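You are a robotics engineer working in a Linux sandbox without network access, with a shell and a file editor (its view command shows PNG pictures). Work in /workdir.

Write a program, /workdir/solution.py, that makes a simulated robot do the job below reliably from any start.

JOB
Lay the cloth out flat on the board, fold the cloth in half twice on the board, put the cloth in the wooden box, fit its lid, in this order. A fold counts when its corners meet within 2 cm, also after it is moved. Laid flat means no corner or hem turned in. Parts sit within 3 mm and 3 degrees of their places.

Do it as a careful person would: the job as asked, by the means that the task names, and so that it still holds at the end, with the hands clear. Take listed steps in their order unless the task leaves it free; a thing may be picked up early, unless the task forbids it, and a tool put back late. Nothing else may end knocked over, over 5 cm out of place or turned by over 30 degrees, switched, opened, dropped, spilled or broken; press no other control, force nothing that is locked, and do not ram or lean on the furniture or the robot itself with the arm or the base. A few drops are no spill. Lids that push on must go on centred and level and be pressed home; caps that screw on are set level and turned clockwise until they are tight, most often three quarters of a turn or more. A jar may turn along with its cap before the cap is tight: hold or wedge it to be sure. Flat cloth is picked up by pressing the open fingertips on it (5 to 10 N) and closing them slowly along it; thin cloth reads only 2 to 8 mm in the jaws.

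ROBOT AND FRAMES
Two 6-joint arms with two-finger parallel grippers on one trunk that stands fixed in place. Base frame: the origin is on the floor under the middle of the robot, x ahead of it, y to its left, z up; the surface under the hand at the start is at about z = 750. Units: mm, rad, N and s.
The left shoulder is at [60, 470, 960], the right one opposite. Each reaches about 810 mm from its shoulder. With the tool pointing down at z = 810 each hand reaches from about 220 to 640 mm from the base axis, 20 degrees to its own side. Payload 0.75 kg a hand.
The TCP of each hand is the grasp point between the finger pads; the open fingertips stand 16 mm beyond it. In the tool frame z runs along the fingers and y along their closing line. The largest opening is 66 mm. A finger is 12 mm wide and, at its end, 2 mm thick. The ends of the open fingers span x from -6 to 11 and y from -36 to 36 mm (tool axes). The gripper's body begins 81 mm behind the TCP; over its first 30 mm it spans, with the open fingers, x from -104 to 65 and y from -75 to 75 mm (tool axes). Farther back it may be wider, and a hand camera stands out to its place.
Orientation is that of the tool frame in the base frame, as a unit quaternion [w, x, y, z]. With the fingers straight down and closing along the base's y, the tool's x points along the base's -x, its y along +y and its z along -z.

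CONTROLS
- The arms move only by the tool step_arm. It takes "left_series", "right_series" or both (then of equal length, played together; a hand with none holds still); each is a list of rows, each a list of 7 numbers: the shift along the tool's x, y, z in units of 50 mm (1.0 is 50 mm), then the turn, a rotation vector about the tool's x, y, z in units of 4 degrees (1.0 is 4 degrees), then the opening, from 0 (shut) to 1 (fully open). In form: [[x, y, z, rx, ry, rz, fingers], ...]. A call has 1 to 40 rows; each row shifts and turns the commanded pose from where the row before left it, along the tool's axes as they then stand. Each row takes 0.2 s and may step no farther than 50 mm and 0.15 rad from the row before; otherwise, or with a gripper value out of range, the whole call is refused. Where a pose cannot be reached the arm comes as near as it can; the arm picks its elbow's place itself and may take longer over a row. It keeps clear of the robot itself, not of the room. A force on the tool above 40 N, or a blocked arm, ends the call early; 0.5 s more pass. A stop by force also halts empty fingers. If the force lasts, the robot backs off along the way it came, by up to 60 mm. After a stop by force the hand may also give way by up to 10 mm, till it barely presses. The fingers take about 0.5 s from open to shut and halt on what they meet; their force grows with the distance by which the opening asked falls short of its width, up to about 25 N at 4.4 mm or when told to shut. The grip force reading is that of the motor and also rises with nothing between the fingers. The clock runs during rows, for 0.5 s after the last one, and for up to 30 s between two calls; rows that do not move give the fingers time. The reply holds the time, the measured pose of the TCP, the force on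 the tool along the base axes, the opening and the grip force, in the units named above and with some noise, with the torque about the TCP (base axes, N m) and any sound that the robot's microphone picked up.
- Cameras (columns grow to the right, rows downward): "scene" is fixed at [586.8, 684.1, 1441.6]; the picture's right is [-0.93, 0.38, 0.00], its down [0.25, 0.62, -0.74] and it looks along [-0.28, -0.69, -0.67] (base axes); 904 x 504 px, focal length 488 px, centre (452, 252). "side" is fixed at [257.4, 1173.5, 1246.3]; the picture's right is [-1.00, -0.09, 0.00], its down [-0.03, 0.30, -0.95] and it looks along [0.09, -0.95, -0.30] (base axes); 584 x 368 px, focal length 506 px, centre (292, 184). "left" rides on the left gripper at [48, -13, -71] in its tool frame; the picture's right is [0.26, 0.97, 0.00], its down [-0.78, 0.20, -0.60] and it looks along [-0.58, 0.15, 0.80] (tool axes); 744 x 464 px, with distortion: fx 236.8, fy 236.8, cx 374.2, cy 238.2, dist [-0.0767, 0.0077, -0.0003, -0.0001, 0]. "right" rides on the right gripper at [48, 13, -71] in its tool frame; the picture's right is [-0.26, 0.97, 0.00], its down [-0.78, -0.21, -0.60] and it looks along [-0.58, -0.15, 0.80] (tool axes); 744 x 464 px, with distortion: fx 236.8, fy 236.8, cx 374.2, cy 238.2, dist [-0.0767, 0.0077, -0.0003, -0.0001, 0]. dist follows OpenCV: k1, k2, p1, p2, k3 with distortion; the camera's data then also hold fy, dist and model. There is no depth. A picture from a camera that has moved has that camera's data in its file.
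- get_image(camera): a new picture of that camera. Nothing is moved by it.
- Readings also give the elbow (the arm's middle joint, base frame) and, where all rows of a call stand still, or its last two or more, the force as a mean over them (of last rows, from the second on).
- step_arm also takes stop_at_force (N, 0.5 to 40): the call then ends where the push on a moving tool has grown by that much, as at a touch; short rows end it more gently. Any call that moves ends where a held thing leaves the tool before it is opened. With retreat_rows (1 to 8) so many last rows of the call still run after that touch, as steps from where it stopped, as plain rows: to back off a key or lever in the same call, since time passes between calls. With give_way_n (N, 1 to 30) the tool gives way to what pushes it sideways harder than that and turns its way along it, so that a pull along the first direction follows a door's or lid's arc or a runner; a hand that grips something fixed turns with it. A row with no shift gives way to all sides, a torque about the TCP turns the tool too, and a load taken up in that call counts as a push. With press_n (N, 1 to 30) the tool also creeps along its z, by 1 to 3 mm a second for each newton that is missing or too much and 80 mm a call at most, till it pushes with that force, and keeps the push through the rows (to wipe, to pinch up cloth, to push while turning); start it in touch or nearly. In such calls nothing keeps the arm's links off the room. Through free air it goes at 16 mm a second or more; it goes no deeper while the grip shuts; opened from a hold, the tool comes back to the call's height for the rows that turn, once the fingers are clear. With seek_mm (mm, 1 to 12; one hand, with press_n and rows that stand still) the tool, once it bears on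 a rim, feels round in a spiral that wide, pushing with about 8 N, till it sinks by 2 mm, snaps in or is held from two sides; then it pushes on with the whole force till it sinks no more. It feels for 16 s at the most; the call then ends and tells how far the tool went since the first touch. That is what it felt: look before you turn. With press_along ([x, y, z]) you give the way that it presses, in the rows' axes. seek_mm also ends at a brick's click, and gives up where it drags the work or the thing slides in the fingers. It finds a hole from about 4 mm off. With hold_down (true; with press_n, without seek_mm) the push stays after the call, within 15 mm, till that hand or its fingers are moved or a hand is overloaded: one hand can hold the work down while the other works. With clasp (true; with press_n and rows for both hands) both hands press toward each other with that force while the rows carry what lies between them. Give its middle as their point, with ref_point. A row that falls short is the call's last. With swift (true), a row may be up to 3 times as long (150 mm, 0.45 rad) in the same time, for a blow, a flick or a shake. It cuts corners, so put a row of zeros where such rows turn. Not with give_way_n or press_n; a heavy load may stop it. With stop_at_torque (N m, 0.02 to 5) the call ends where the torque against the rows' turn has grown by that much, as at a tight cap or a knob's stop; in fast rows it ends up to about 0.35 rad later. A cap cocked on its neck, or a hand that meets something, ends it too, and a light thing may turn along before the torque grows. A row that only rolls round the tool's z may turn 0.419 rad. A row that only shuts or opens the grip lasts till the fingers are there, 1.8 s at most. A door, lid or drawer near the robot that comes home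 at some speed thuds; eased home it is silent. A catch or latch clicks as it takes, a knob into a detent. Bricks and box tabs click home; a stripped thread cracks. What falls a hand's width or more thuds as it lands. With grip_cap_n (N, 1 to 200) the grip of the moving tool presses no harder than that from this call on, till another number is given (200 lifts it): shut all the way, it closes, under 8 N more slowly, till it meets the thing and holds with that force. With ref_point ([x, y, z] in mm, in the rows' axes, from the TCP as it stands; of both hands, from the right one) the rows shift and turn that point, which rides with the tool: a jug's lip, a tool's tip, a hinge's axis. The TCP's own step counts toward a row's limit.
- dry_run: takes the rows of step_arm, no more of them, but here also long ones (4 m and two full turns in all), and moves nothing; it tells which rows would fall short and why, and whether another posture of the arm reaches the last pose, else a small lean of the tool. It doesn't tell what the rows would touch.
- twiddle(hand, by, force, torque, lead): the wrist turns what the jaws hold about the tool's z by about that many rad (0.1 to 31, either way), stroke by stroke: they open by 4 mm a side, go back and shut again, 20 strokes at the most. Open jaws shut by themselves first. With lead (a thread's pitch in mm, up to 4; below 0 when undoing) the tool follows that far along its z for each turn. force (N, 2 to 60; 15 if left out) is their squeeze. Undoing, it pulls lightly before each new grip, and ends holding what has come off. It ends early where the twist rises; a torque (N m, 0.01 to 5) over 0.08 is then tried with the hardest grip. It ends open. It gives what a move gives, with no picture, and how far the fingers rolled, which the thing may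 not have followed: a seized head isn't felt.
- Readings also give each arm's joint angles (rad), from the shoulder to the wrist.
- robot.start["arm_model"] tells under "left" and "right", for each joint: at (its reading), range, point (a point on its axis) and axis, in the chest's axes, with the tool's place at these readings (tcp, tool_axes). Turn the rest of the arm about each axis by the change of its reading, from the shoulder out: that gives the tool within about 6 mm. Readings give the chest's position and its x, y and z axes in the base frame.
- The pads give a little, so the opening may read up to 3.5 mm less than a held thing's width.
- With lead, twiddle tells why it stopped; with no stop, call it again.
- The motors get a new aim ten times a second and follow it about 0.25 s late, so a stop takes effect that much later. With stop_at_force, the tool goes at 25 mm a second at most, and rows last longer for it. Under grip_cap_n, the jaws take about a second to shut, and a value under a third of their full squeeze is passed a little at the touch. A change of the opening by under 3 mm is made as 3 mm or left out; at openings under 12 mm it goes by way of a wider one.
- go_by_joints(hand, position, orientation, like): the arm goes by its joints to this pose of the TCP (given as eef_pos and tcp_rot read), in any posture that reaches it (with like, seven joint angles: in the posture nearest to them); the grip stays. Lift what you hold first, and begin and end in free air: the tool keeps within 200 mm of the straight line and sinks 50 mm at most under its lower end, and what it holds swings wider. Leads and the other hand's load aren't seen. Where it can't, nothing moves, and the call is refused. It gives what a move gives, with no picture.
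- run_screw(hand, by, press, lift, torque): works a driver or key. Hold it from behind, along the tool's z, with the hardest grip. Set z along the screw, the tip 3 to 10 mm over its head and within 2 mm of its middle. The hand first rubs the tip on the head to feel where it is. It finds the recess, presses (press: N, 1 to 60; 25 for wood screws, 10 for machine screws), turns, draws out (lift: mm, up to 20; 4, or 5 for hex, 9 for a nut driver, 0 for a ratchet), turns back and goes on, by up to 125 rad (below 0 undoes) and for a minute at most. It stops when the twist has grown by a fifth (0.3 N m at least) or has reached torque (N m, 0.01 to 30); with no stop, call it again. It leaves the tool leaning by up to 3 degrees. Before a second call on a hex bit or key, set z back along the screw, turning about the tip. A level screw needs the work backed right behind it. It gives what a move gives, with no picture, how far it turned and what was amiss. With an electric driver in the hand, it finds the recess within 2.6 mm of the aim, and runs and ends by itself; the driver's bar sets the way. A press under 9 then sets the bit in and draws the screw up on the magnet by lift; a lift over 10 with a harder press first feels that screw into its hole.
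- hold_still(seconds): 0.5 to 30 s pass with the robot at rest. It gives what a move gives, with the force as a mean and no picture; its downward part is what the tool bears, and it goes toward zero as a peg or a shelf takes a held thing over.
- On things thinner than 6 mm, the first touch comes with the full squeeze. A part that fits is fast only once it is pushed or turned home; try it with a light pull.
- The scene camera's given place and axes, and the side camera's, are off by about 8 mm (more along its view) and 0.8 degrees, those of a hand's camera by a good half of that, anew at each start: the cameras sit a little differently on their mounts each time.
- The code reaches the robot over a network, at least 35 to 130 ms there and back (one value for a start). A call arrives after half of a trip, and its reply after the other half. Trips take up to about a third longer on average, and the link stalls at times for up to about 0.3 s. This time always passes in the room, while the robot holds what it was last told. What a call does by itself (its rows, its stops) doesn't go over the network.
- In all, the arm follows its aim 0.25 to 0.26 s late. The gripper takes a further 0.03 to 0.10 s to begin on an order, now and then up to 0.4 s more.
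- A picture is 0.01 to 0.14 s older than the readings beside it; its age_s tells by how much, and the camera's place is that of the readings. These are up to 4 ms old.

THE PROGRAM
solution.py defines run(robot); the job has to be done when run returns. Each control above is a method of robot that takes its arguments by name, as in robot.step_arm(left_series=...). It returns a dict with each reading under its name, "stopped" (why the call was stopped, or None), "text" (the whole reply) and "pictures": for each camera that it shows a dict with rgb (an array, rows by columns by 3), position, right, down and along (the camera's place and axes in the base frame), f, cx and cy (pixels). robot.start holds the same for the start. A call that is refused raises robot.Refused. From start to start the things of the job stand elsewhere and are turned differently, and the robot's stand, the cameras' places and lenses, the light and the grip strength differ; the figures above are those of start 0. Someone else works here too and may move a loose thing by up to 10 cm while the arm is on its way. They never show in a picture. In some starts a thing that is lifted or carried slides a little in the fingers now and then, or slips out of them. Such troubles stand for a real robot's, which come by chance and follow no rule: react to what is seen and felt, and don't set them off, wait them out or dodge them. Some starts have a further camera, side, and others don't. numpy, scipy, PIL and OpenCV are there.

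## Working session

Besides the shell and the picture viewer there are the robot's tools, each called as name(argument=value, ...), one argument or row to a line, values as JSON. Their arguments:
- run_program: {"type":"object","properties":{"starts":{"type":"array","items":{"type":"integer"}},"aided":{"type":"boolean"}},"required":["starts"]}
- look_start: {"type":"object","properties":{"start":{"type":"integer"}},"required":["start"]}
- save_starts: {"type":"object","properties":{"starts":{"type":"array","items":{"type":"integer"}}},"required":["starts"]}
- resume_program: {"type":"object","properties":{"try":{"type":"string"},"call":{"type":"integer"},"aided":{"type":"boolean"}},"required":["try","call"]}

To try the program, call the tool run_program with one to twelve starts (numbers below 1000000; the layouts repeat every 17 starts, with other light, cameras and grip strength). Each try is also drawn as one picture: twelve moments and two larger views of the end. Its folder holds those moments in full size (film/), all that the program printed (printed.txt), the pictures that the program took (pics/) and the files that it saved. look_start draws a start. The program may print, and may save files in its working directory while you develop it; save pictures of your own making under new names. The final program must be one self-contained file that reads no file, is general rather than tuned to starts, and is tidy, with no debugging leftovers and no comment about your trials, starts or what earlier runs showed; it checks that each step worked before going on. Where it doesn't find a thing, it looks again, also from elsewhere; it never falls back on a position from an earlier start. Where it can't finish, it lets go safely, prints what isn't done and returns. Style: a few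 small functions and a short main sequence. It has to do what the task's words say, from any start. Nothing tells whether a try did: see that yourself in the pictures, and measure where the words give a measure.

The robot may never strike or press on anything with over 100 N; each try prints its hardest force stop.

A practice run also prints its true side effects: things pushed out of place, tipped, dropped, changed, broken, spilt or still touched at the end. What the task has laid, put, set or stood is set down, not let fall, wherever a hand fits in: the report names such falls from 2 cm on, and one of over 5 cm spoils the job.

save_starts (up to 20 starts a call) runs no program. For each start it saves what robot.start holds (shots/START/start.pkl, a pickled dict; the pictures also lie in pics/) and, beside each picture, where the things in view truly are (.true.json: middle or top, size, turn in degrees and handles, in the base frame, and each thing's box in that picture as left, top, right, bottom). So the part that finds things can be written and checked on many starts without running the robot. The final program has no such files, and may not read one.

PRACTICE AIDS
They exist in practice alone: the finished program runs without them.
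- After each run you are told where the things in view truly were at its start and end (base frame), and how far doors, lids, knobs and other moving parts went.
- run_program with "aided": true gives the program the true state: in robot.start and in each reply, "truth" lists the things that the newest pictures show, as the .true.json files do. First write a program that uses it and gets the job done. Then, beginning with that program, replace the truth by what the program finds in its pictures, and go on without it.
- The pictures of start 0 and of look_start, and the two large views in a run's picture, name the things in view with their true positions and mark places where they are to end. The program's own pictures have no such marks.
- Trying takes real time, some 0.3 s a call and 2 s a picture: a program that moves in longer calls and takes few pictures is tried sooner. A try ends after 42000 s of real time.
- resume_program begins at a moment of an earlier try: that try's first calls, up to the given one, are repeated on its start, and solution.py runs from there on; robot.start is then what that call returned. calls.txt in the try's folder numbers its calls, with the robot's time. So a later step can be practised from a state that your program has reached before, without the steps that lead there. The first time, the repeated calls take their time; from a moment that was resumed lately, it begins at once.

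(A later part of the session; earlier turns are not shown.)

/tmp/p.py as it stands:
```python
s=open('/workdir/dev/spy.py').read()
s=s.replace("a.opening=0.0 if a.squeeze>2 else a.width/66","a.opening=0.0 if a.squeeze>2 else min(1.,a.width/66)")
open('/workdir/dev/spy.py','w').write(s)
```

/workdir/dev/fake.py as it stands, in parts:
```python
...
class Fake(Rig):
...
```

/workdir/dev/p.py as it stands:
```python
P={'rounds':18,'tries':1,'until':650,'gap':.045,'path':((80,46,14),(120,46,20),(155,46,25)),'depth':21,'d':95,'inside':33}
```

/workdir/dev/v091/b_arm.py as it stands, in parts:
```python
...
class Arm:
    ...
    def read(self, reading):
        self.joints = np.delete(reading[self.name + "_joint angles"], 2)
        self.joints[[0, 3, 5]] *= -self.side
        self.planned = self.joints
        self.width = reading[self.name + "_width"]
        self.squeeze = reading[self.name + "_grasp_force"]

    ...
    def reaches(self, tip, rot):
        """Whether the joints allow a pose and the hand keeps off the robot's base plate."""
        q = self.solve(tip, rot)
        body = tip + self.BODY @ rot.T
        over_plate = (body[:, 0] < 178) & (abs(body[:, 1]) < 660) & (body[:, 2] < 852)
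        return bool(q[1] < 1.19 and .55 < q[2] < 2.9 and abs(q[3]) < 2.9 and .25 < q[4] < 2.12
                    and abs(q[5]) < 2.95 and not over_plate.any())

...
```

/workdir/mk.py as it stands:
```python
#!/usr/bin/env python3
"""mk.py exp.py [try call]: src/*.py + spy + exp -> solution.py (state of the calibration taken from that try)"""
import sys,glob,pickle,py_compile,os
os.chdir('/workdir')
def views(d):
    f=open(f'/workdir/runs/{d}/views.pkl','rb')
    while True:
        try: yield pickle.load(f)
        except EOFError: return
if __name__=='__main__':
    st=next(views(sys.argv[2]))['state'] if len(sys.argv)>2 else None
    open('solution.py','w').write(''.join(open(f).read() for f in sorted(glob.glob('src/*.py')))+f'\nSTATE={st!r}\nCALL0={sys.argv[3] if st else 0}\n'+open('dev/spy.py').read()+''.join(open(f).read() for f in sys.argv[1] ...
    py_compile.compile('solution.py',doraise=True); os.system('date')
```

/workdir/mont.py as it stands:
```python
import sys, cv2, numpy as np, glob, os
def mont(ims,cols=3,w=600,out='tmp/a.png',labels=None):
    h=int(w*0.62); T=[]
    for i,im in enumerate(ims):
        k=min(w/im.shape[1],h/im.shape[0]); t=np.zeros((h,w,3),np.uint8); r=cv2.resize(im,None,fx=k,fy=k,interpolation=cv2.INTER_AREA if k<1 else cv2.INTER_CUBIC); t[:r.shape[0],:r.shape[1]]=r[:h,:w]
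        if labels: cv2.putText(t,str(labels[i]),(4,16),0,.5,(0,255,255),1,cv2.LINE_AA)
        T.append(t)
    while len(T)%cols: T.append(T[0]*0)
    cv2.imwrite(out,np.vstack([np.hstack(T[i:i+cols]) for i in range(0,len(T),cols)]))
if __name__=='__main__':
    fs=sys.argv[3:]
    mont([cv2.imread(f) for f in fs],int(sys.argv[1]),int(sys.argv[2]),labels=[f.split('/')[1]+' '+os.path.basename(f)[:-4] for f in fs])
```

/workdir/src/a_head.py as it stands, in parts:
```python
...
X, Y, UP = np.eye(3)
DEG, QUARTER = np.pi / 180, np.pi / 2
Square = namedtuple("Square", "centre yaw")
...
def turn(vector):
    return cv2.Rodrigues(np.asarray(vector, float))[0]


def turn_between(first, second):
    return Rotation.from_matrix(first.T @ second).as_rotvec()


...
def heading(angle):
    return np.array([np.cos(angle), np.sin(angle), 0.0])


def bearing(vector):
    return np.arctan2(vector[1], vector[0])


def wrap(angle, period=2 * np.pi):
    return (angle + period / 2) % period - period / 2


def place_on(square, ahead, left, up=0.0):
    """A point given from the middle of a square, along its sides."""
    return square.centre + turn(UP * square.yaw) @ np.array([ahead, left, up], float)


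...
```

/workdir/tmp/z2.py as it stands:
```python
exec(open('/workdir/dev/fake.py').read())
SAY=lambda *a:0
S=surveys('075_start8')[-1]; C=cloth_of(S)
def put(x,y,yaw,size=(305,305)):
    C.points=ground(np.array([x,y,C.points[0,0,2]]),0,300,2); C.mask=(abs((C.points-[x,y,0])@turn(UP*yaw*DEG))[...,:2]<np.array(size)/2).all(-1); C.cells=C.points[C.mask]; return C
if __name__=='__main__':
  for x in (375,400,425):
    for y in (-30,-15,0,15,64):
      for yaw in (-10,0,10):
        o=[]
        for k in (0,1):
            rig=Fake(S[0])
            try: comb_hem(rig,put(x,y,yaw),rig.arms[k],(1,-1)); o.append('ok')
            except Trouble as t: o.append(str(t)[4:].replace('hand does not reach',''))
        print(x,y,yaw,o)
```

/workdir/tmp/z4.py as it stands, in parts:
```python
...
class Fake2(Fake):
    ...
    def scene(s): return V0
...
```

```bash
cd /workdir && cat tmp/y2.py; cat pz; ./pz 098 5,16 | cut -c1-1500; python tmp/y2.py 098 5,16
```

```text
"""y2.py RUN starts [pitch] [cols] [from]: survey tiles (left+right halves)"""
exec(open('/workdir/dev/off.py').read())
ims=[];L=[]; A=sys.argv+[None]*4
for s in A[2].split(','):
    last=None
    for P in surveys(f'{A[1]}_start{s}'):
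        c=corners_of(P[0]); same=last is not None and abs(c-last).max()<1.5; last=c
        if P[1]['n']<int(A[5] or 0): continue
        if same and ims: ims.pop(); L.pop()
        a,b=(top(v,200,float(A[3] or 1.7),mark=False) for v in P); h=a.shape[1]//2; a[:,:h]=b[:,:h]
        ims.append(np.ascontiguousarray(a[::-1,::-1])); L.append(f"{s} #{P[1]['n']} {P[0]['T']['cloth']['lies_open']}")
tiles(ims,int(A[4] or 8),L,1)
#!/usr/bin/env python3
# pz RUN [starts]: compact course of the whole job
import sys,glob,re
for d in sorted(glob.glob(f'/workdir/runs/{sys.argv[1]}_*'),key=lambda d:int(d.split('start')[1])):
    if len(sys.argv)>2 and d.split('start')[1] not in sys.argv[2].split(','): continue
    o=[];t=0
    for l in open(d+'/printed.txt'):
        m=re.match(r'#(\d+) t=(\d+)\S* real=\d+ (.*)',l)
        if not m:
            if l.strip() and not l.startswith(' '): o.append('!'+l.strip()[:40].replace(' ','_'))
            continue
        n,t,s=m.groups(); s=re.sub(r' ?\[\[[^a-z]*\]\] open=.*','',s) if not s.startswith('held') else re.sub(r'\]\] \[\[.*','',s)
        s=re.sub(r'np.float64|array|[(),]|\.(?=\D|$)|\.0\b','',s); s=re.sub(r'\[ +','[',re.sub(r' +\]',']',re.sub(' +',' ',s)))
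        if s.startswith('flat?'): o.append(str(round(100*float(s.split()[1]))))
        elif s.startswith('DO comb'): o.append('c'+s[8])
        elif s.startswith('DO'): o.append(s.split()[1][:2].upper())
        elif s.startswith('check'): o.append(f'\n   #{n} chk '+s.split(' ',3)[3])
        elif s.startswith('lack'): o.append('L'+s.split()[1])
        elif s.startswith('gripped'): o.append('G'+s.split()[1])
        elif s.startswith(('fit','hung','at edge','TROUBLE','top',"'laid",'bit')): pass
        else: o.append('| '+s)
    print(d.split('start')[1]+':',*o,f't={t}')
5: 22 SH 24 ST 76 !a_hand_lost_its_hold 38 !the_fingers_did_not_catch_the_cloth 31 SH 33 ST 68 !a_hand_fell_short 68 !a_hand_lost_its_hold 31 ST 43 SH 27 !the_fingers_did_not_catch_the_cloth 23 ST 38 ST 75 HE 82 SL 88 cr 76 PU 87 cl 83 PU 90 PU 90 | Traceback most recent call last: !SystemError t=756
16: 22 SH 40 ST 46 !the_fingers_did_not_catch_the_cloth 44 ST 45 ST 43 SH 35 ST 47 ST 46 ST 49 ST 43 SH 31 ST 82 cr !going_on_from_the_pose_as_read:_it_found 77 PU 82 SL 79 cl 70 PU 82 PU 85 PU 84 PU 83 | Traceback most recent call last: !SystemError t=720
```

View /workdir/tmp/a.png

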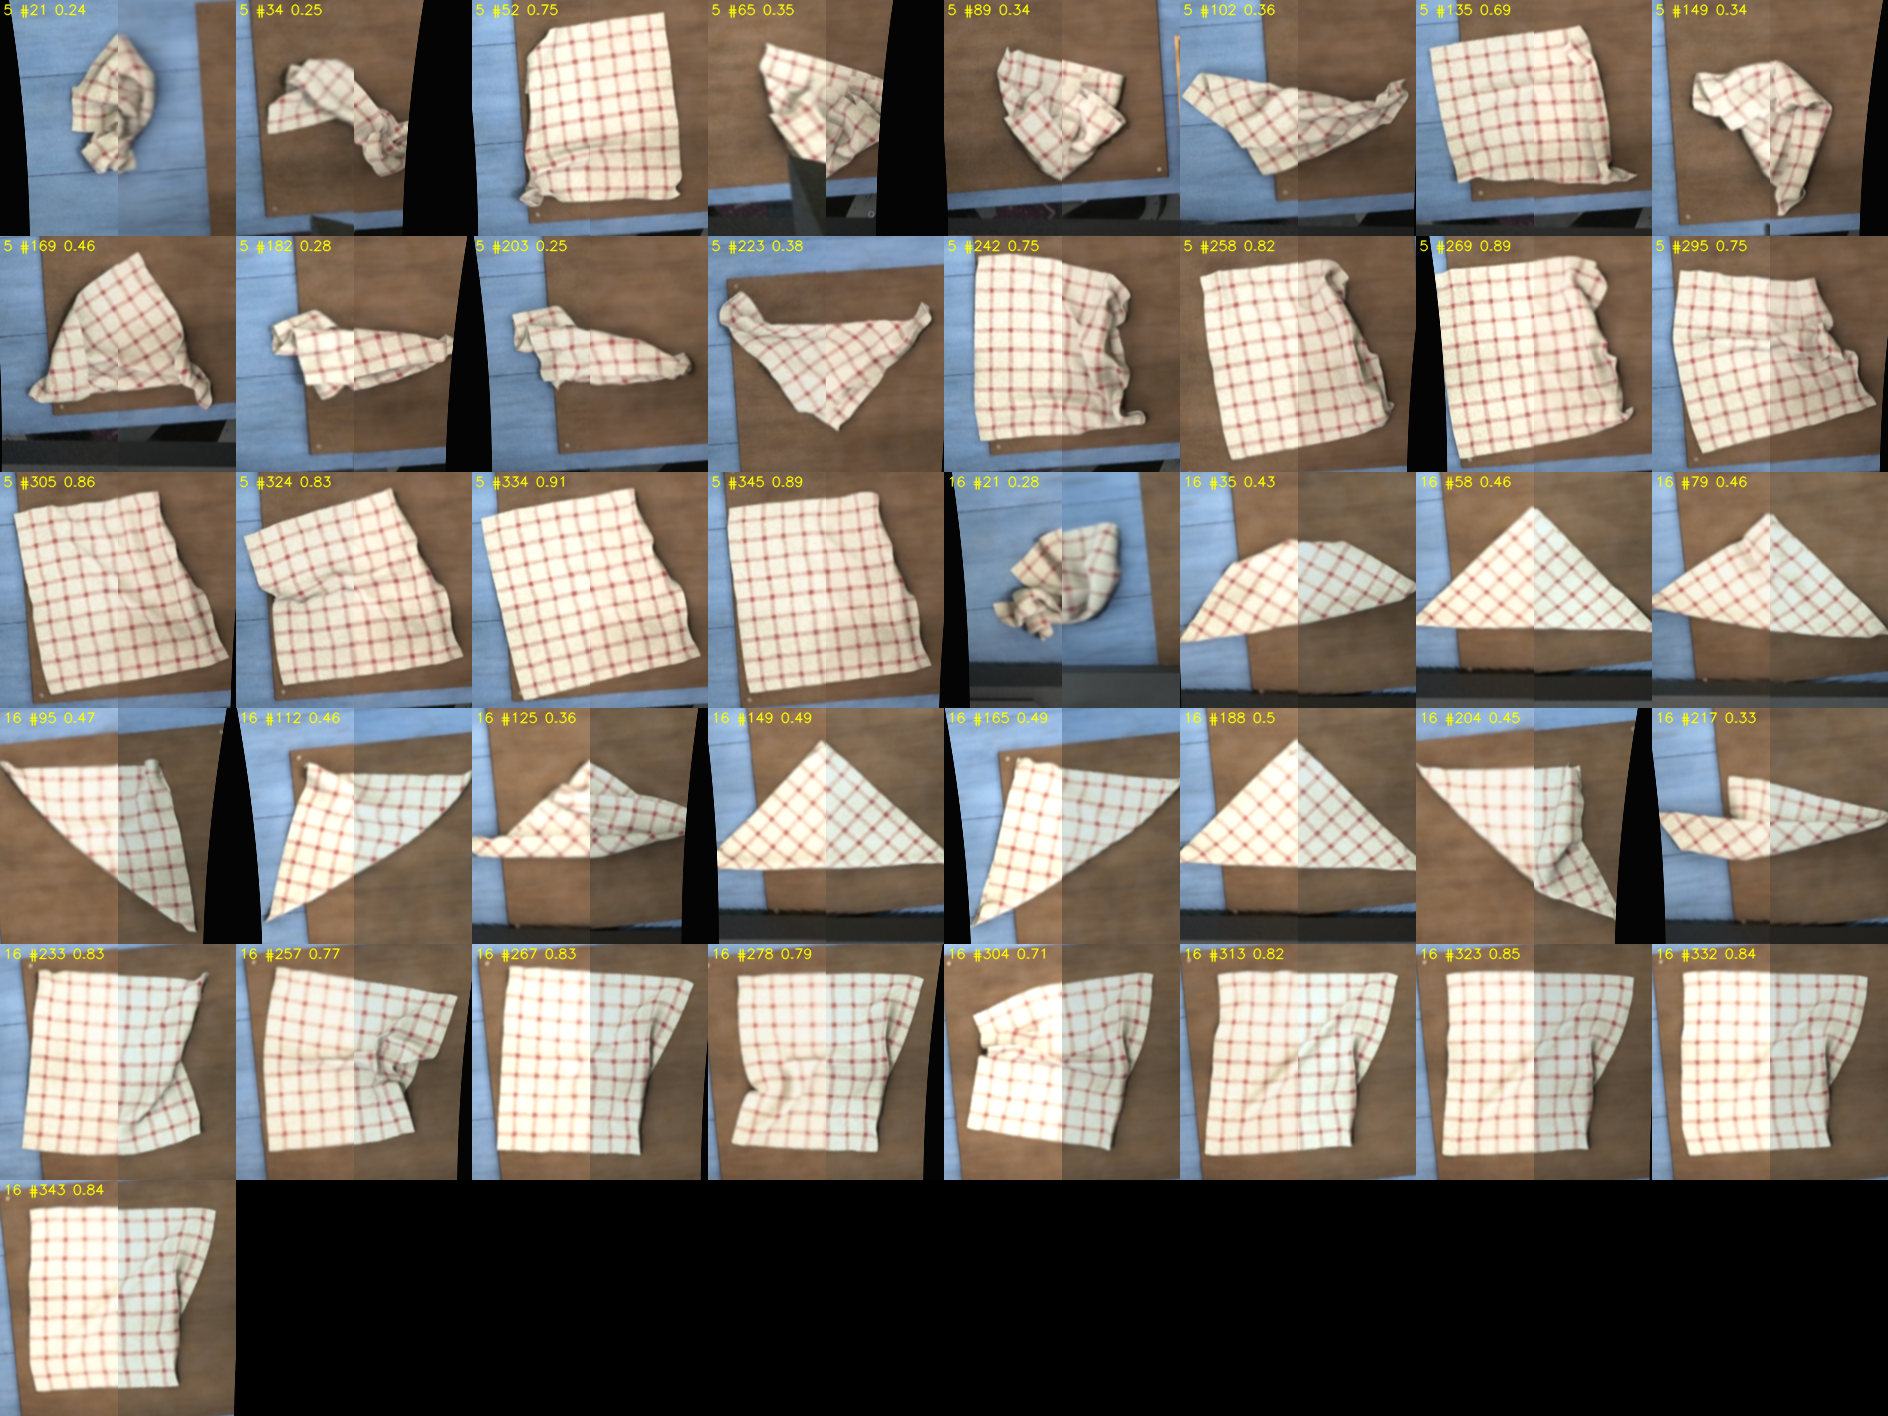

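```bash
cd /workdir
for d in runs/095_* runs/096_* runs/097_* runs/098_start2 runs/098_start6 runs/098_start9 ; do [ -f $d/printed.txt ] && echo $d && grep -E "held|lower|laid|gripped|check|folded" $d/printed.txt | sed -E 's/ real=[0-9]+//; s/array//g; s/ +/ /g; s/ open=.*//' | cut -c1-260; done; python - <<'E'
import json,glob,numpy as np
for f in sorted(glob.glob('/workdir/shots/*/pics/*scene.true.json'))[:3]:
    t=json.load(open(f)); print(str(t)[:900]); break
E
```

```text
runs/095_start2
#213 t=435.6 gripped 1.9 [[21, 0, -52]] [[574, -123, 740], [585, 187, 737], [275, 179, 741], [321, -101, 794]]
#233 t=466.0 gripped 1.9 [[24, 4, -7]] [[566, -129, 740], [575, 181, 739], [265, 186, 756], [273, -115, 791]]
#234 t=466.0 held [(([ 27.3, -15.7]), [[24, 4, -7]]), ((np.float64(34.45184304985267), np.float64(-41.37699269845365)), [[15, 1, -52]])] [[566, -129, 740], [575, 181, 739], [265, 186, 756], [273, -115, 791]]
#239 t=472.2 lower [-3. 2.] [[518, -128, 740], [520, 180, 740], [414, 173, 855], [403, -118, 868]]
#240 t=472.2 lower [-9. -6.] [[518, -128, 740], [520, 180, 740], [414, 173, 855], [403, -118, 868]]
#245 t=476.8 ('laid', [([-0.4, -1. , 1.4]), ([0.2, 1.6, 0.6])]) [(1.9, ([491., 166., 753.])), (1.9, ([477., -90., 752.]))] [[520, -129, 740], [520, 180, 740], [517, 173, 767], [488, -132, 796]]
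runs/096_start2
#213 t=436.1 gripped 1.5 [[23, 2, -43]] [[576, -124, 740], [587, 186, 737], [277, 174, 741], [318, -99, 790]]
#235 t=475.8 gripped 1.9 [[22, 3, -4]] [[572, -129, 740], [580, 180, 740], [271, 183, 756], [271, -119, 783]]
#236 t=475.8 held 26 1 [2. 6.] [[22, 3, -4]] [[572, -129, 740], [580, 180, 740], [271, 183, 756], [271, -119, 783]]
#237 t=475.8 held 26 -34 [-1. -2.] [[18, 1, -44]] [[572, -129, 740], [580, 180, 740], [271, 183, 756], [271, -119, 783]]
#242 t=482.1 lower [-3. 3.] [[527, -132, 740], [529, 175, 740], [418, 169, 849], [411, -123, 864]]
#243 t=482.1 lower [-12. -7.] [[527, -132, 740], [529, 175, 740], [418, 169, 848], [411, -123, 864]]
#248 t=486.7 ('laid', [([ 0.1, -1.8, 1.5]), ([0.6, 1. , 2.8])]) [(1.9, ([501., 170., 753.])), (1.5, ([492., -97., 755.]))] [[529, -133, 740], [529, 175, 740], [528, 175, 762], [511, -133, 794]]
#254 t=501.9 check 157.5 315.0 [ 3. -2. 3. 1.] 0.5 OFF [8, 12] [[529, -133, 740], [529, 176, 740], [532, 172, 747], [521, -141, 744]]
#275 t=553.2 check 315.0 157.5 [-3. 5. -6. -6.] 0.48 OFF [8, 8] [[580, 163, 741], [265, 164, 741], [270, 166, 747], [585, 157, 745]]
#290 t=578.8 gripped 2.7 [[32, 34, -8], [48, 28, -20]] [[592, 160, 741], [312, 203, 734], [296, 209, 746], [595, 154, 745]]
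#293 t=582.5 held 55 -14 [-1. -2.] [[30, 34, -9], [47, 29, -20]] [[592, 160, 741], [314, 203, 734], [297, 210, 745], [595, 154, 745]]
#303 t=598.5 lower [-4. -6.] [[540, 193, 736], [416, 138, 844], [501, 192, 846], [544, 189, 744]]
#310 t=610.4 ('laid', [([-0.1, 0.2, 0.3])]) [(2.7, ([486., 166., 752.])), (6.5, ([526., 75., 805.]))] [[540, 193, 736], [501, 106, 759], [541, 195, 760], [544, 189, 744]]
#316 t=624.9 folded OFF [6, 9, 10, 90, 92, 99] [[540, 193, 735], [498, 113, 755], [550, 196, 736], [544, 189, 738]]
runs/097_start2
#263 t=506.3 check 157.5 315.0 [ 1. -1. 1. 2.] 0.5 OFF [8, 13] [[530, -132, 740], [529, 177, 741], [532, 172, 747], [521, -141, 744]]
#285 t=563.9 check 315.0 157.5 [ 0. 3. -8. -1.] 0.49 OFF [8, 10] [[574, 176, 740], [261, 170, 740], [266, 173, 746], [580, 169, 745]]
#336 t=643.0 gripped 1.9 [[19, 30, -5], [17, -4, -32]] [[589, 174, 740], [293, 198, 734], [295, 199, 778], [594, 167, 744]]
#347 t=658.1 gripped 2.7 [[32, 8, -22], [31, -3, -27]] [[589, 174, 740], [289, 200, 763], [290, 197, 775], [594, 167, 744]]
#350 t=661.9 held 42 -26 [-3. -2.] [[32, 8, -22], [31, -4, -27]] [[589, 174, 740], [289, 200, 763], [290, 196, 776], [594, 167, 744]]
#360 t=677.5 lower [2. 2.] [[537, 179, 740], [451, 178, 872], [455, 190, 861], [542, 172, 744]]
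#367 t=688.3 ('laid', [([ 0.8, -0.7, 2.7])]) [(2.7, ([499., 150., 755.])), (6.1, ([520., 58., 804.]))] [[537, 179, 740], [540, 161, 781], [533, 174, 773], [542, 172, 745]]
#373 t=702.6 folded OFF [4, 4, 7, 16, 18, 22] [[537, 179, 740], [550, 168, 754], [540, 177, 742], [542, 173, 741]]
#395 t=745.8 check 157.5 157.5 [ 2. 1. -7. 1.] 0.25 OFF [4, 5, 8, 16, 19, 23] [[462, -14, 740], [475, -26, 755], [465, -16, 742], [467, -21, 741]]
runs/098_start6
#187 t=378.9 gripped 2.3 [[18, -8, -1]] [[338, -150, 771], [587, -153, 755], [561, 154, 747], [251, 99, 753]]
#242 t=486.0 gripped 2.0 [[21, -7, 0]] [[282, -165, 768], [578, -162, 755], [545, 142, 747], [239, 89, 775]]
#243 t=486.0 held 27 -1 [0. 0.] [[21, -7, 0]] [[282, -165, 768], [578, -162, 755], [545, 142, 747], [239, 89, 775]]
#244 t=486.0 held 28 -10 [-7. 5.] [[20, -4, -3]] [[282, -165, 768], [578, -162, 755], [545, 142, 747], [239, 89, 775]]
#249 t=492.2 lower [-3. 8.] [[411, -171, 869], [506, -206, 755], [490, 101, 753], [379, 97, 861]]
#250 t=492.2 lower [-5. 0.] [[411, -171, 869], [506, -206, 755], [490, 101, 753], [379, 97, 861]]
#255 t=496.6 ('laid', [([-1.3, -5.1, 2.5]), ([-0.6, 3.9, 4.7])]) [(2.0, ([466., 92., 772.])), (2.3, ([ 476., -191., 774.]))] [[503, -185, 779], [508, -205, 755], [487, 100, 753], [480, 95, 775]]
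#261 t=510.7 check 157.5 315.0 [13. -5. 2. 0.] 0.5 OFF [21, 23] [[502, -230, 766], [513, -213, 754], [489, 94, 753], [499, 75, 755]]
#286 t=567.7 check 315.0 157.5 [-0. 11. -0. 4.] 0.5 OFF [16, 20] [[569, 135, 767], [557, 144, 753], [253, 108, 752], [268, 114, 755]]
#304 t=596.4 gripped 2.5 [[21, -10, -9], [3, -7, -15]] [[569, 135, 767], [557, 144, 753], [261, 97, 783], [279, 105, 784]]
#307 t=600.0 held 25 -8 [ 0. -3.] [[21, -10, -9], [3, -7, -15]] [[569, 135, 767], [557, 144, 753], [261, 97, 783], [279, 105, 784]]
#317 t=616.1 lower [20. 4.] [[502, 126, 767], [490, 135, 753], [403, 104, 867], [386, 117, 853]]
#324 t=626.5 ('laid', [([ 2. , -0.4, 1.6])]) [(2.5, ([494., 121., 771.])), (7.4, ([488., 14., 817.]))] [[508, 127, 759], [490, 135, 754], [511, 131, 779], [485, 135, 782]]
#334 t=652.4 folded OFF [12, 13, 15, 19, 20, 29] [[509, 128, 756], [491, 135, 753], [505, 141, 757], [486, 146, 753]]
#356 t=695.5 check 157.5 157.5 [12. 5. -4. 1.] 0.26 OFF [11, 13, 14, 18, 20, 29] [[476, -80, 757], [458, -72, 753], [471, -67, 758], [454, -61, 754]]
runs/098_start9
#246 t=499.7 gripped 1.9 [[30, 0, -36]] [[576, -147, 767], [323, -141, 798], [254, 133, 760], [567, 166, 752]]
#275 t=540.3 gripped 1.9 [[19, -5, -5]] [[566, -154, 768], [270, -159, 792], [250, 138, 778], [562, 157, 758]]
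#276 t=540.3 held 21 -3 [1. 2.] [[19, -5, -5]] [[566, -154, 768], [270, -159, 792], [250, 138, 778], [562, 157, 758]]
#277 t=540.3 held 32 -32 [-1. 5.] [[27, 0, -37]] [[566, -154, 768], [270, -159, 792], [250, 138, 778], [562, 157, 758]]
#282 t=546.8 lower [-6. 5.] [[500, -171, 766], [404, -146, 878], [390, 137, 865], [508, 138, 758]]
#283 t=546.8 lower [3. 3.] [[500, -171, 766], [404, -146, 878], [391, 137, 865], [508, 138, 758]]
#288 t=551.2 ('laid', [([ 0.9, -0.4, 1.8]), ([ 0.7, 2.7, -0.9])]) [(1.9, ([483., 136., 772.])), (1.9, ([ 472., -127., 769.]))] [[500, -171, 767], [502, -158, 796], [503, 139, 781], [508, 138, 758]]
#294 t=566.1 check 157.5 315.0 [-3. 1. -3. -3.] 0.49 OFF [7, 11] [[501, -173, 761], [505, -163, 766], [503, 143, 760], [508, 138, 758]]
#316 t=623.9 check 315.0 157.5 [-4. 3. 0. -1.] 0.5 OFF [8, 14] [[573, 143, 759], [560, 149, 761], [253, 135, 757], [257, 142, 758]]
#331 t=649.2 gripped 2.6 [[31, -2, -7], [23, -3, -14]] [[576, 143, 758], [563, 149, 761], [259, 141, 777], [267, 146, 782]]
#334 t=652.8 held 33 -12 [-2. -4.] [[32, -1, -7], [24, -4, -13]] [[576, 143, 759], [563, 149, 761], [259, 142, 776], [267, 146, 782]]
#344 t=668.6 lower [-6. 7.] [[513, 139, 758], [499, 145, 761], [413, 132, 877], [413, 139, 878]]
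#351 t=678.9 ('laid', [([-0.5, 0.2, 0.6])]) [(2.6, ([475., 130., 771.])), (6.0, ([475., 20., 817.]))] [[513, 139, 758], [500, 145, 761], [507, 131, 784], [504, 137, 788]]
#361 t=705.3 folded OFF [4, 7, 10, 12, 13, 14] [[515, 138, 756], [503, 145, 758], [510, 134, 760], [504, 142, 761]]
#383 t=748.3 check 157.5 157.5 [-1. -1. -3. 3.] 0.25 OFF [5, 7, 9, 13, 13, 14] [[483, -59, 757], [471, -52, 759], [478, -63, 761], [471, -56, 762]]
{'time_s': 0.0, 'things': [{'name': 'cloth', 'centre': [456.0, 279.0, 765.0], 'corners': [[419.0, 360.0, 745.0], [372.0, 281.0, 751.0], [490.0, 192.0, 757.0], [586.0, 238.0, 751.0]], 'top_z': 820.0, 'own_corners': [[426.0, 346.0, 745.0], [372.0, 281.0, 751.0], [552.0, 269.0, 745.0], [464.0, 349.0, 746.0]], 'lies_open': 0.23, 'box': [353, 348, 495, 428]}, {'name': 'board', 'top': [398.0, -69.0, 750.0], 'size': [410.0, 410.0], 'yaw': -91.0}, {'name': 'cloth box', 'top': [301.0, -417.0, 750.0], 'size': [200.0, 200.0], 'yaw': -91.0}, {'name': 'wooden lid', 'centre': [562.0, -417.0, 766.0], 'size': [216.0, 216.0, 44.0], 'yaw': -73.0, 'tilt': 0, 'foot_top_z': [744.0, 788.0], 'box': [247, 144, 363, 212]}, {'name': 'wooden box', 'centre': [301.0, -417.0, 767.0], 'size': [216.0, 216.0, 45.0], 'yaw': -91.0, 'tilt': 0, 'foot_top_z': [744.0, 789.0], 'box': [353, 119, 454, 188]}]}
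```

```bash
cd /workdir && cat dev/off.py tmp/v8.py; grep -n "pic" runs/098_start9/log.txt | sed -n '/^[0-9]*:2[78][0-9] /p;/^[0-9]*:3[45][0-9] /p' | cut -d: -f2 | tr '\n' ';'; python tmp/v8.py 098_start9 281,282,286,287,344,349 0 0 744 464 1 2
```

```text
"""offline helpers: load src + rebuild views"""
import sys,glob,pickle; sys.path.insert(0,'/workdir')
import mk
from mont import mont
exec(''.join(open(f).read() for f in sorted(glob.glob('/workdir/src/*.py'))))
np.set_printoptions(precision=1,suppress=True,linewidth=200)
def arm_of(v,name):
    a=Arm.__new__(Arm); a.name=name; a.side=1 if name=='left' else -1; a.shoulder=np.array([60.,470*a.side,960]); s=v['state']
    a.error=np.array(s['err'][name]); a.mount=tuple(np.array(m) for m in s['mount'][name]); a.joints=v['q'][name]; a.width=v['w'][name]; return a
def pic_of(v):
    p=dict(v['pic']); p['rgb']=cv2.imdecode(p['rgb'],1); return developed(p)
def view_of(v):
    p=pic_of(v)
    if v['cam']=='scene':
        e=np.array(v['state']['scene']); return View(p,p['position']+e[:3],turn(e[3:])@camera_axes(p))
    return arm_of(v,v['cam']).view(p)
def board_of(v): b=v['state']['board']; return Square(np.array(b[0]),b[1])
def corners_of(v):
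    T=v['T']; return np.array(T['cloth']['own_corners'])+board_of(v).centre-np.array(T['board']['top'])
def bgr(c): return np.ascontiguousarray(np.clip(c,0,255).astype(np.uint8)[...,::-1])
def tiles(ims,cols,labels=None,k=1,out='/workdir/tmp/a.png'):
    ims=[cv2.resize(i,None,fx=k,fy=k,interpolation=cv2.INTER_AREA if k<1 else cv2.INTER_LINEAR) for i in ims]
    if labels:
        for i,l in zip(ims,labels): cv2.putText(i,str(l),(3,14),0,.45,(0,255,255),1,cv2.LINE_AA)
    while len(ims)%cols: ims.append(ims[0]*0)
    cv2.imwrite(out,np.vstack([np.hstack(ims[i:i+cols]) for i in range(0,len(ims),cols)]))
def top(v,half=190,pitch=.8,cen=None,mark=True):
    V=view_of(v); c=corners_of(v); B=board_of(v)
    if cen is None: cen=np.array(v['T']['cloth']['centre'])+B.centre-v['T']['board']['top']; cen[2]=B.centre[2]+2
    im=bgr(V.colours(V.pixels(ground(cen,0,half,pitch))))
    for i,p in enumerate(c):
        q=((p-cen)[:2]+half)/pitch
        if mark: cv2.circle(im,(int(q[1]),int(q[0])),2,(255,0,0),-1); cv2.putText(im,str(i),(int(q[1])+3,int(q[0])-3),0,.4,(0,200,0),1)
    return im
def show(C,v,half=220,p=1.2):
    B=board_of(v); cen=C.cells.mean(0); im=top(v,half,p,cen); f=lambda x:tuple(int(k) for k in (((x-cen)[:2]+half)/p)[::-1])
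    for x in C.points[C.mask&~ndimage.binary_erosion(C.mask)]: cv2.circle(im,f(x),0,(0,255,0),-1)
    for c in C.tips()[:7]: cv2.line(im,f(c.place),f(c.place+heading(c.inward)*25),(0,0,255),1); cv2.putText(im,f'{c.chance:.2f}'[1:],f(c.place+heading(c.inward)*25),0,.45,(0,0,0),2)
    return im
def surveys(d):
    V=[v for v in mk.views(d) if v['where'].endswith('survey/look')]
    return list(zip(V[0::2],V[1::2]))
def cloth_of(P): return Cloth([view_of(v) for v in P],np.array(P[0]['T']['cloth']['centre']),board_of(P[0]))
"""v8.py dir n1,n2.. [x0 y0 x1 y1] [k] [cols]"""
exec(open('/workdir/dev/off.py').read())
N=[int(x) for x in sys.argv[2].split(',')] if ',' in sys.argv[2] else range(*map(int,sys.argv[2].split('-')))
x0,y0,x1,y1=map(int,sys.argv[3:7]) if len(sys.argv)>6 else (0,0,744,464)
V=[v for v in mk.views(sys.argv[1]) if v['n'] in N]
def crop(v):
    if v['cam']!='scene': return bgr(pic_of(v)['rgb'][y0:y1,x0:x1])
    c=view_of(v).pixels(np.array(v['T']['cloth']['centre'])); return cv2.resize(bgr(cv2.getRectSubPix(pic_of(v)['rgb'],(int(260*(x1-x0)/(y1-y0)),260),tuple(c))),(x1-x0,y1-y0))
tiles([crop(v) for v in V],int(sys.argv[8]) if len(sys.argv)>8 else len(V),[f"{v['cam'][0]}{v['n']}" for v in V],float(sys.argv[7]) if len(sys.argv)>7 else 1)
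271 pic left first_fold/take_at_edge/both/look;275 pic left first_fold/take_at_edge/shut_on_cloth/look;276 pic right first_fold/look;277 pic left first_fold/look;279 pic left first_fold/carry_over/both/look;280 pic right first_fold/carry_over/both/look;281 pic scene first_fold/carry_over/both/scene;282 pic left first_fold/carry_over/lower_corner/look;283 pic right first_fold/carry_over/lower_corner/look;286 pic left first_fold/set_corners_down/both/look;287 pic right first_fold/set_corners_down/both/look;288 pic scene first_fold/set_corners_down/both/scene;341 pic left second_fold/carry_over/both/look;342 pic right second_fold/carry_over/both/look;343 pic scene second_fold/carry_over/both/scene;344 pic left second_fold/carry_over/lower_corner/look;349 pic left second_fold/set_corners_down/both/look;350 pic right second_fold/set_corners_down/both/look;351 pic scene second_fold/set_corners_down/both/scene;
```

View /workdir/tmp/a.png

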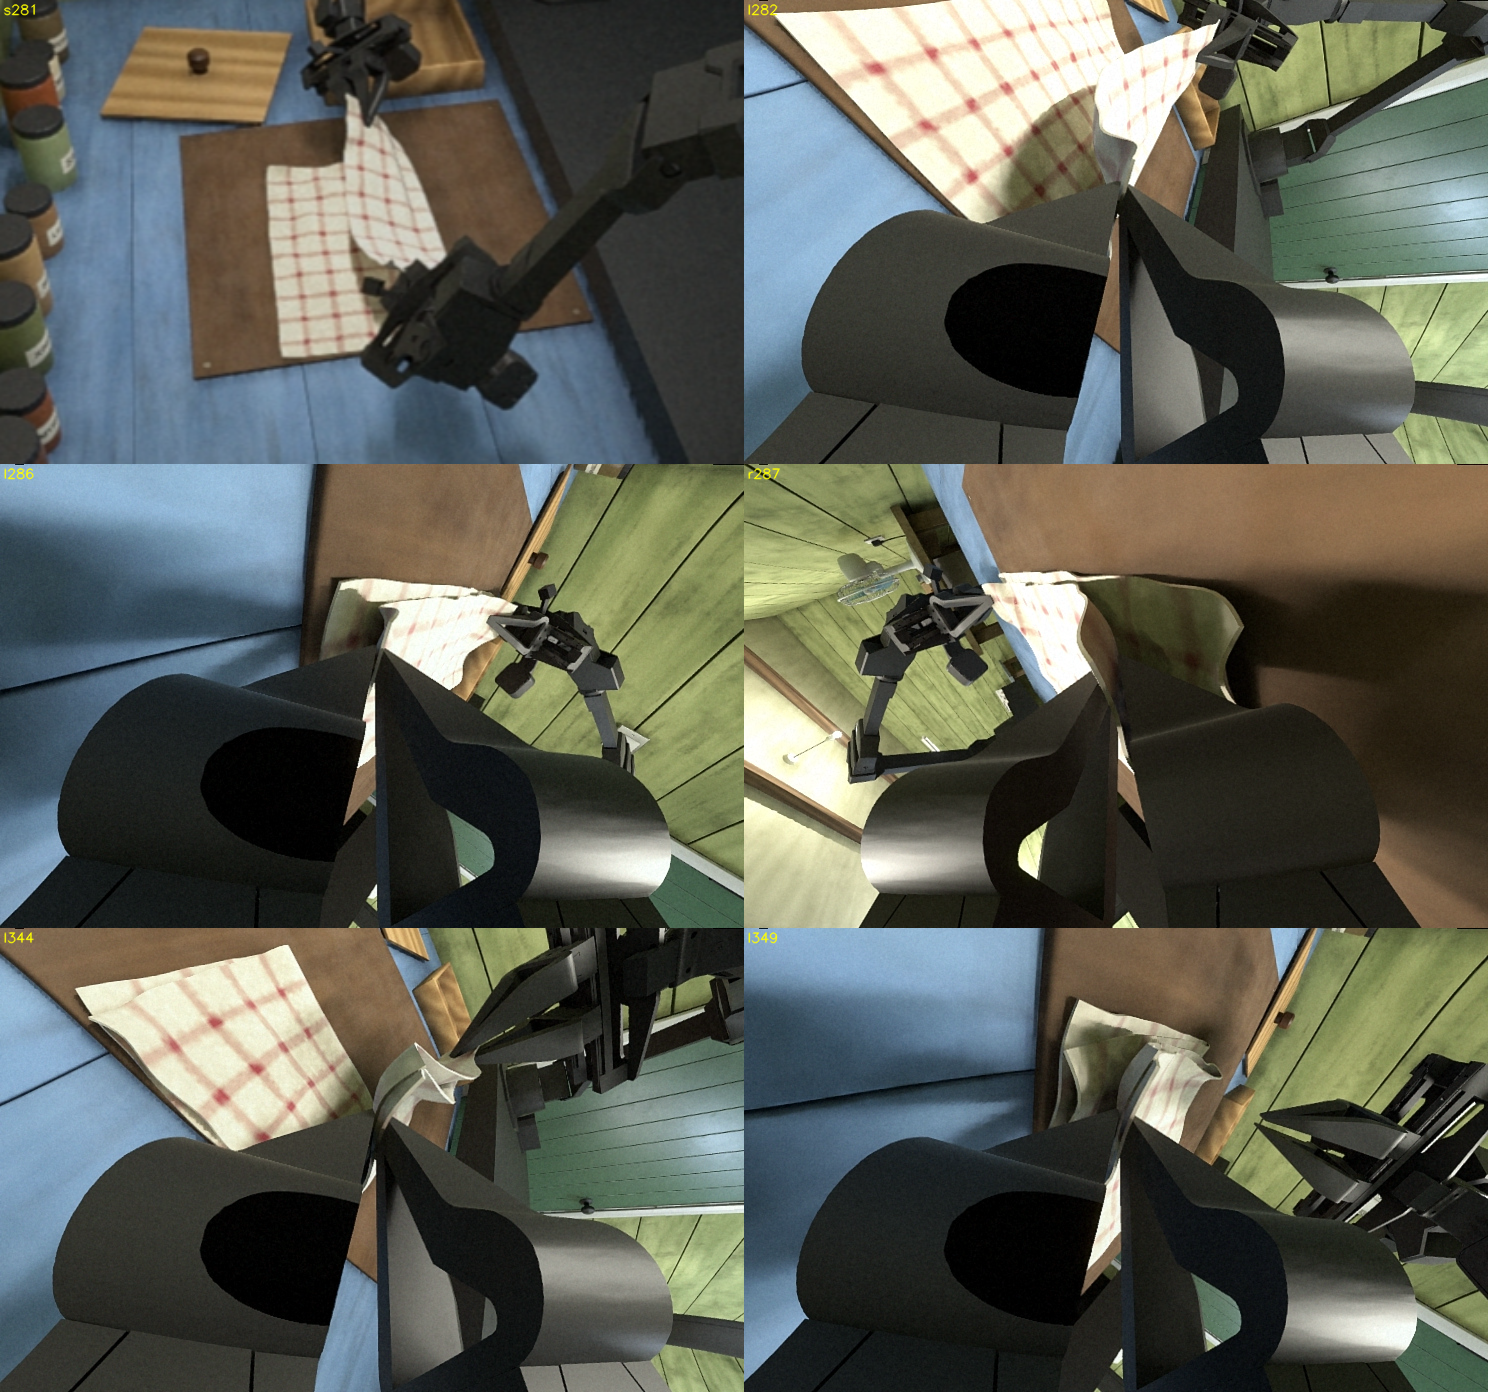

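```bash
cd /workdir && cat dev/fake.py tmp/z4.py | head -90
```

```text
"""kinematic stand-in for the rig"""
exec(open('/workdir/dev/off.py').read())
import traceback
SAY=print
class Bot:
    Refused=KeyError; t=1
    def both(s,*a): pass
    def inspect(s,*a): pass
    def say(s,*a): print(*a)
    def nearest(s,p): return np.zeros(3)
    def corners(s): return np.zeros((4,3))
class Fake(Rig):
    def __init__(s,v):
        s.robot=Bot(); s.arms=s.left,s.right=[arm_of(v,n) for n in('left','right')]; s.board=board_of(v)
        for a in s.arms: a.goal=Step(*a.pose()); a.opening=1.; a.squeeze=20; a.width=66; a.planned=a.aim=a.joints
    def move(s,paths,speed=220,tries=3,**k):
        for a,steps in paths.items():
            for st in steps:
                if st.opening is not None: a.opening=st.opening; a.squeeze=1
                if st.tip is not None:
                    if not a.reaches(*st[:2]): print('  UNREACHED',a.name,st.tip,traceback.extract_stack()[-2].name)
                    a.goal=st; a.joints=a.solve(*st[:2])
    def press(s,holds,force,openings,slide=0,**k):
        for a in holds: a.opening=openings[-1]; a.width=3.; a.squeeze=20
    def feel_board(s,arms): pass
import sys,json; __name__='x'
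exec(open('/workdir/tmp/z2.py').read()); exec(open('/workdir/dev/p.py').read())
class V0: place=np.array([300.,0,1000])
Bot.in_hand=Bot.offsets=lambda *a:0
class Fake2(Fake):
    def look(s,a): return V0
    def scene(s): return V0
    def press(s,holds,force,openings,slides=None,**k):
        Fake.press(s,holds,force,openings)
        for a in holds:
            if slides:
                a.goal=Step(a.goal.tip+slides[a]*sum(o>0 for o in openings),a.goal.rot)
                if not a.reaches(*a.goal[:2]): print('UNREACHED press',a.name,a.goal.tip,end=' ')
grip_knob=lambda r:0; Cloth=lambda *a:C; held_corner=lambda *a:(25,-25); fit_slab=lambda v,r,*a:r
_lc=lower_corner; lower_corner=lambda r,a,w:_lc(r,a,w)-w*45
hem_at_edge=lambda r,n,a:(r.move({r.left:[at_edge(r,n+55,-50,70),at_edge(r,n+55,-40,25)]}),(n,215))[1]; shut_on_cloth=lambda *a:1
for n in range(17):
    if n==4: n=21
    f=glob.glob(f'/workdir/shots/{n}/pics/*scene.true.json')[0]; T=json.load(open(f)); T={t['name']:t for t in (T if isinstance(T,list) else T['things'])}
    g=lambda t:t['yaw']*DEG
    rig=Fake2(S[0]); z=rig.board.centre[2]; B=rig.board=Square(np.array([*T['board']['top'][:2],z]),wrap(g(T['board']),QUARTER)); print(n,B.centre[:2],round(B.yaw/DEG),end=' ')
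    w=work_place(rig); yaw=B.yaw/DEG
    box=Square(place_on(B,-91,-350,39),B.yaw); lid=Square(np.array([*T['wooden lid']['centre'][:2],z+8]),wrap(g(T['wooden lid']),QUARTER))
    def attempt(rig,action,cloth,*a):
        action(rig,cloth,*a)
        if action is slide_cloth: return put(*a[0][:2],yaw,(320,157) if len(a)>1 and min(cloth.frame()[2])<200 else cloth.frame()[2])
        return cloth
    def flat(): return put(*w[:2],yaw,(315,315))
    def two():
        goal=place_on(B,0,max(80,-35-B.centre[1]))
        p=turn_strip(rig,put(445,goal[1]-20,yaw,(157,320))); second_fold(rig,put(p[0],p[1],yaw,(315,160)))
    def three():
        p=place_on(B,np.clip(418-place_on(B,0,170)[0],-25,45)+25,150)
        goal=work_place(rig,60,0)-(30,60,0); press_on(rig,{rig.right:p+heading(bearing(goal-p))*35}); drag(rig,{rig.right:goal-p}); stow(rig,put(*goal[:2],yaw,(160,160)),box)
    def comb():
        global turned_in
        turned_in=lambda c:np.ones(4,bool); tidy(rig,put(*w[:2],yaw,(300,300)))
    def rot(): slide_cloth(rig,flat(),w,QUARTER)
    def one(): first_fold(rig,flat())
    for f in (comb,rot,one,two,three,lambda:put_lid_on(rig,box,lid)):
        try: f()
        except Trouble as t:
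            if 'knob' not in str(t) and 'home' not in str(t): print('\n   ',f.__name__,t,[x.name+':'+x.line[:30] for x in traceback.extract_tb(t.__traceback__)[2:-1] if x.name[0]!='<'][-3:],end=' ')
    print()
```

```bash
cd /workdir && cat > tmp/k5.py <<'E'
import sys,json; __name__='x'
exec(open('/workdir/tmp/z2.py').read())
rig=Fake(S[0]); a=rig.right; a.error*=0; z=750
L=[]
for n in range(17):
    if n==4: continue
    f=glob.glob(f'/workdir/shots/{n}/pics/*scene.true.json')[0]; T={t['name']:t for t in json.load(open(f))['things']}
    B=Square(np.array(T['board']['top']),wrap(T['board']['yaw']*DEG,QUARTER)); L.append(Square(place_on(B,-91,-350,39),B.yaw))
print([b.centre.round().astype(int).tolist() for b in L])
for face in (90,180,-90,0):
  for s in (1,-1):          # corner to the left (+1) or right of the finger
    for cam in (1,-1):      # camera toward the corner
      ok=np.zeros(5,int)
      for box in L:
        f=heading(box.yaw+face*DEG); l=np.cross(UP,f)*s; D=(l-f)/2**.5; flat=np.column_stack([l*cam,np.cross(f,l*cam),f])
        hang=turn(np.cross(D,UP)*QUARTER)@flat; hang=turn(np.cross(hang[:,2],-UP)/.707*12*DEG)@hang
        end=turn(np.cross(UP,f)*58*DEG)@flat
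        for k,(ac,up,sh) in enumerate(((-70,235,0),(-40,180,0),(10,105,.3),(45,40,.8),(48,12,1))):
            ok[k]+=a.reaches(box.centre+D*ac*2**.5+UP*(up-39),hang@turn(turn_between(hang,end)*sh))
      print(face,'D',round(bearing(D)/DEG/45)*45,cam,ok)
E
python tmp/k5.py
```

```text
[[301, -417, 789], [337, -497, 783], [324, -380, 778], [357, -489, 789], [371, -431, 784], [384, -452, 791], [278, -416, 795], [314, -369, 775], [309, -419, 793], [354, -392, 780], [328, -421, 793], [335, -438, 787], [329, -452, 783], [341, -438, 793], [259, -477, 777], [330, -359, 780]]
90 D -135 1 [16 16 16 15 14]
90 D -135 -1 [16 16  4 15  9]
90 D -45 1 [16 16 16 16 16]
90 D -45 -1 [16 16 16 16 16]
180 D -45 1 [16 16 16 16 16]
180 D -45 -1 [ 7 12 16 16 16]
180 D 45 1 [16 16 16 16 16]
180 D 45 -1 [15 16 16 16 16]
-90 D 45 1 [16 16 16 16 16]
-90 D 45 -1 [16 16 16 16 16]
-90 D 135 1 [16 16 16 16 14]
-90 D 135 -1 [16 16  0 16  7]
0 D 135 1 [16 16 14  0  5]
0 D 135 -1 [16 16 14  0  5]
0 D -135 1 [16 16 16  0  3]
0 D -135 -1 [16 16 16  0  3]
```

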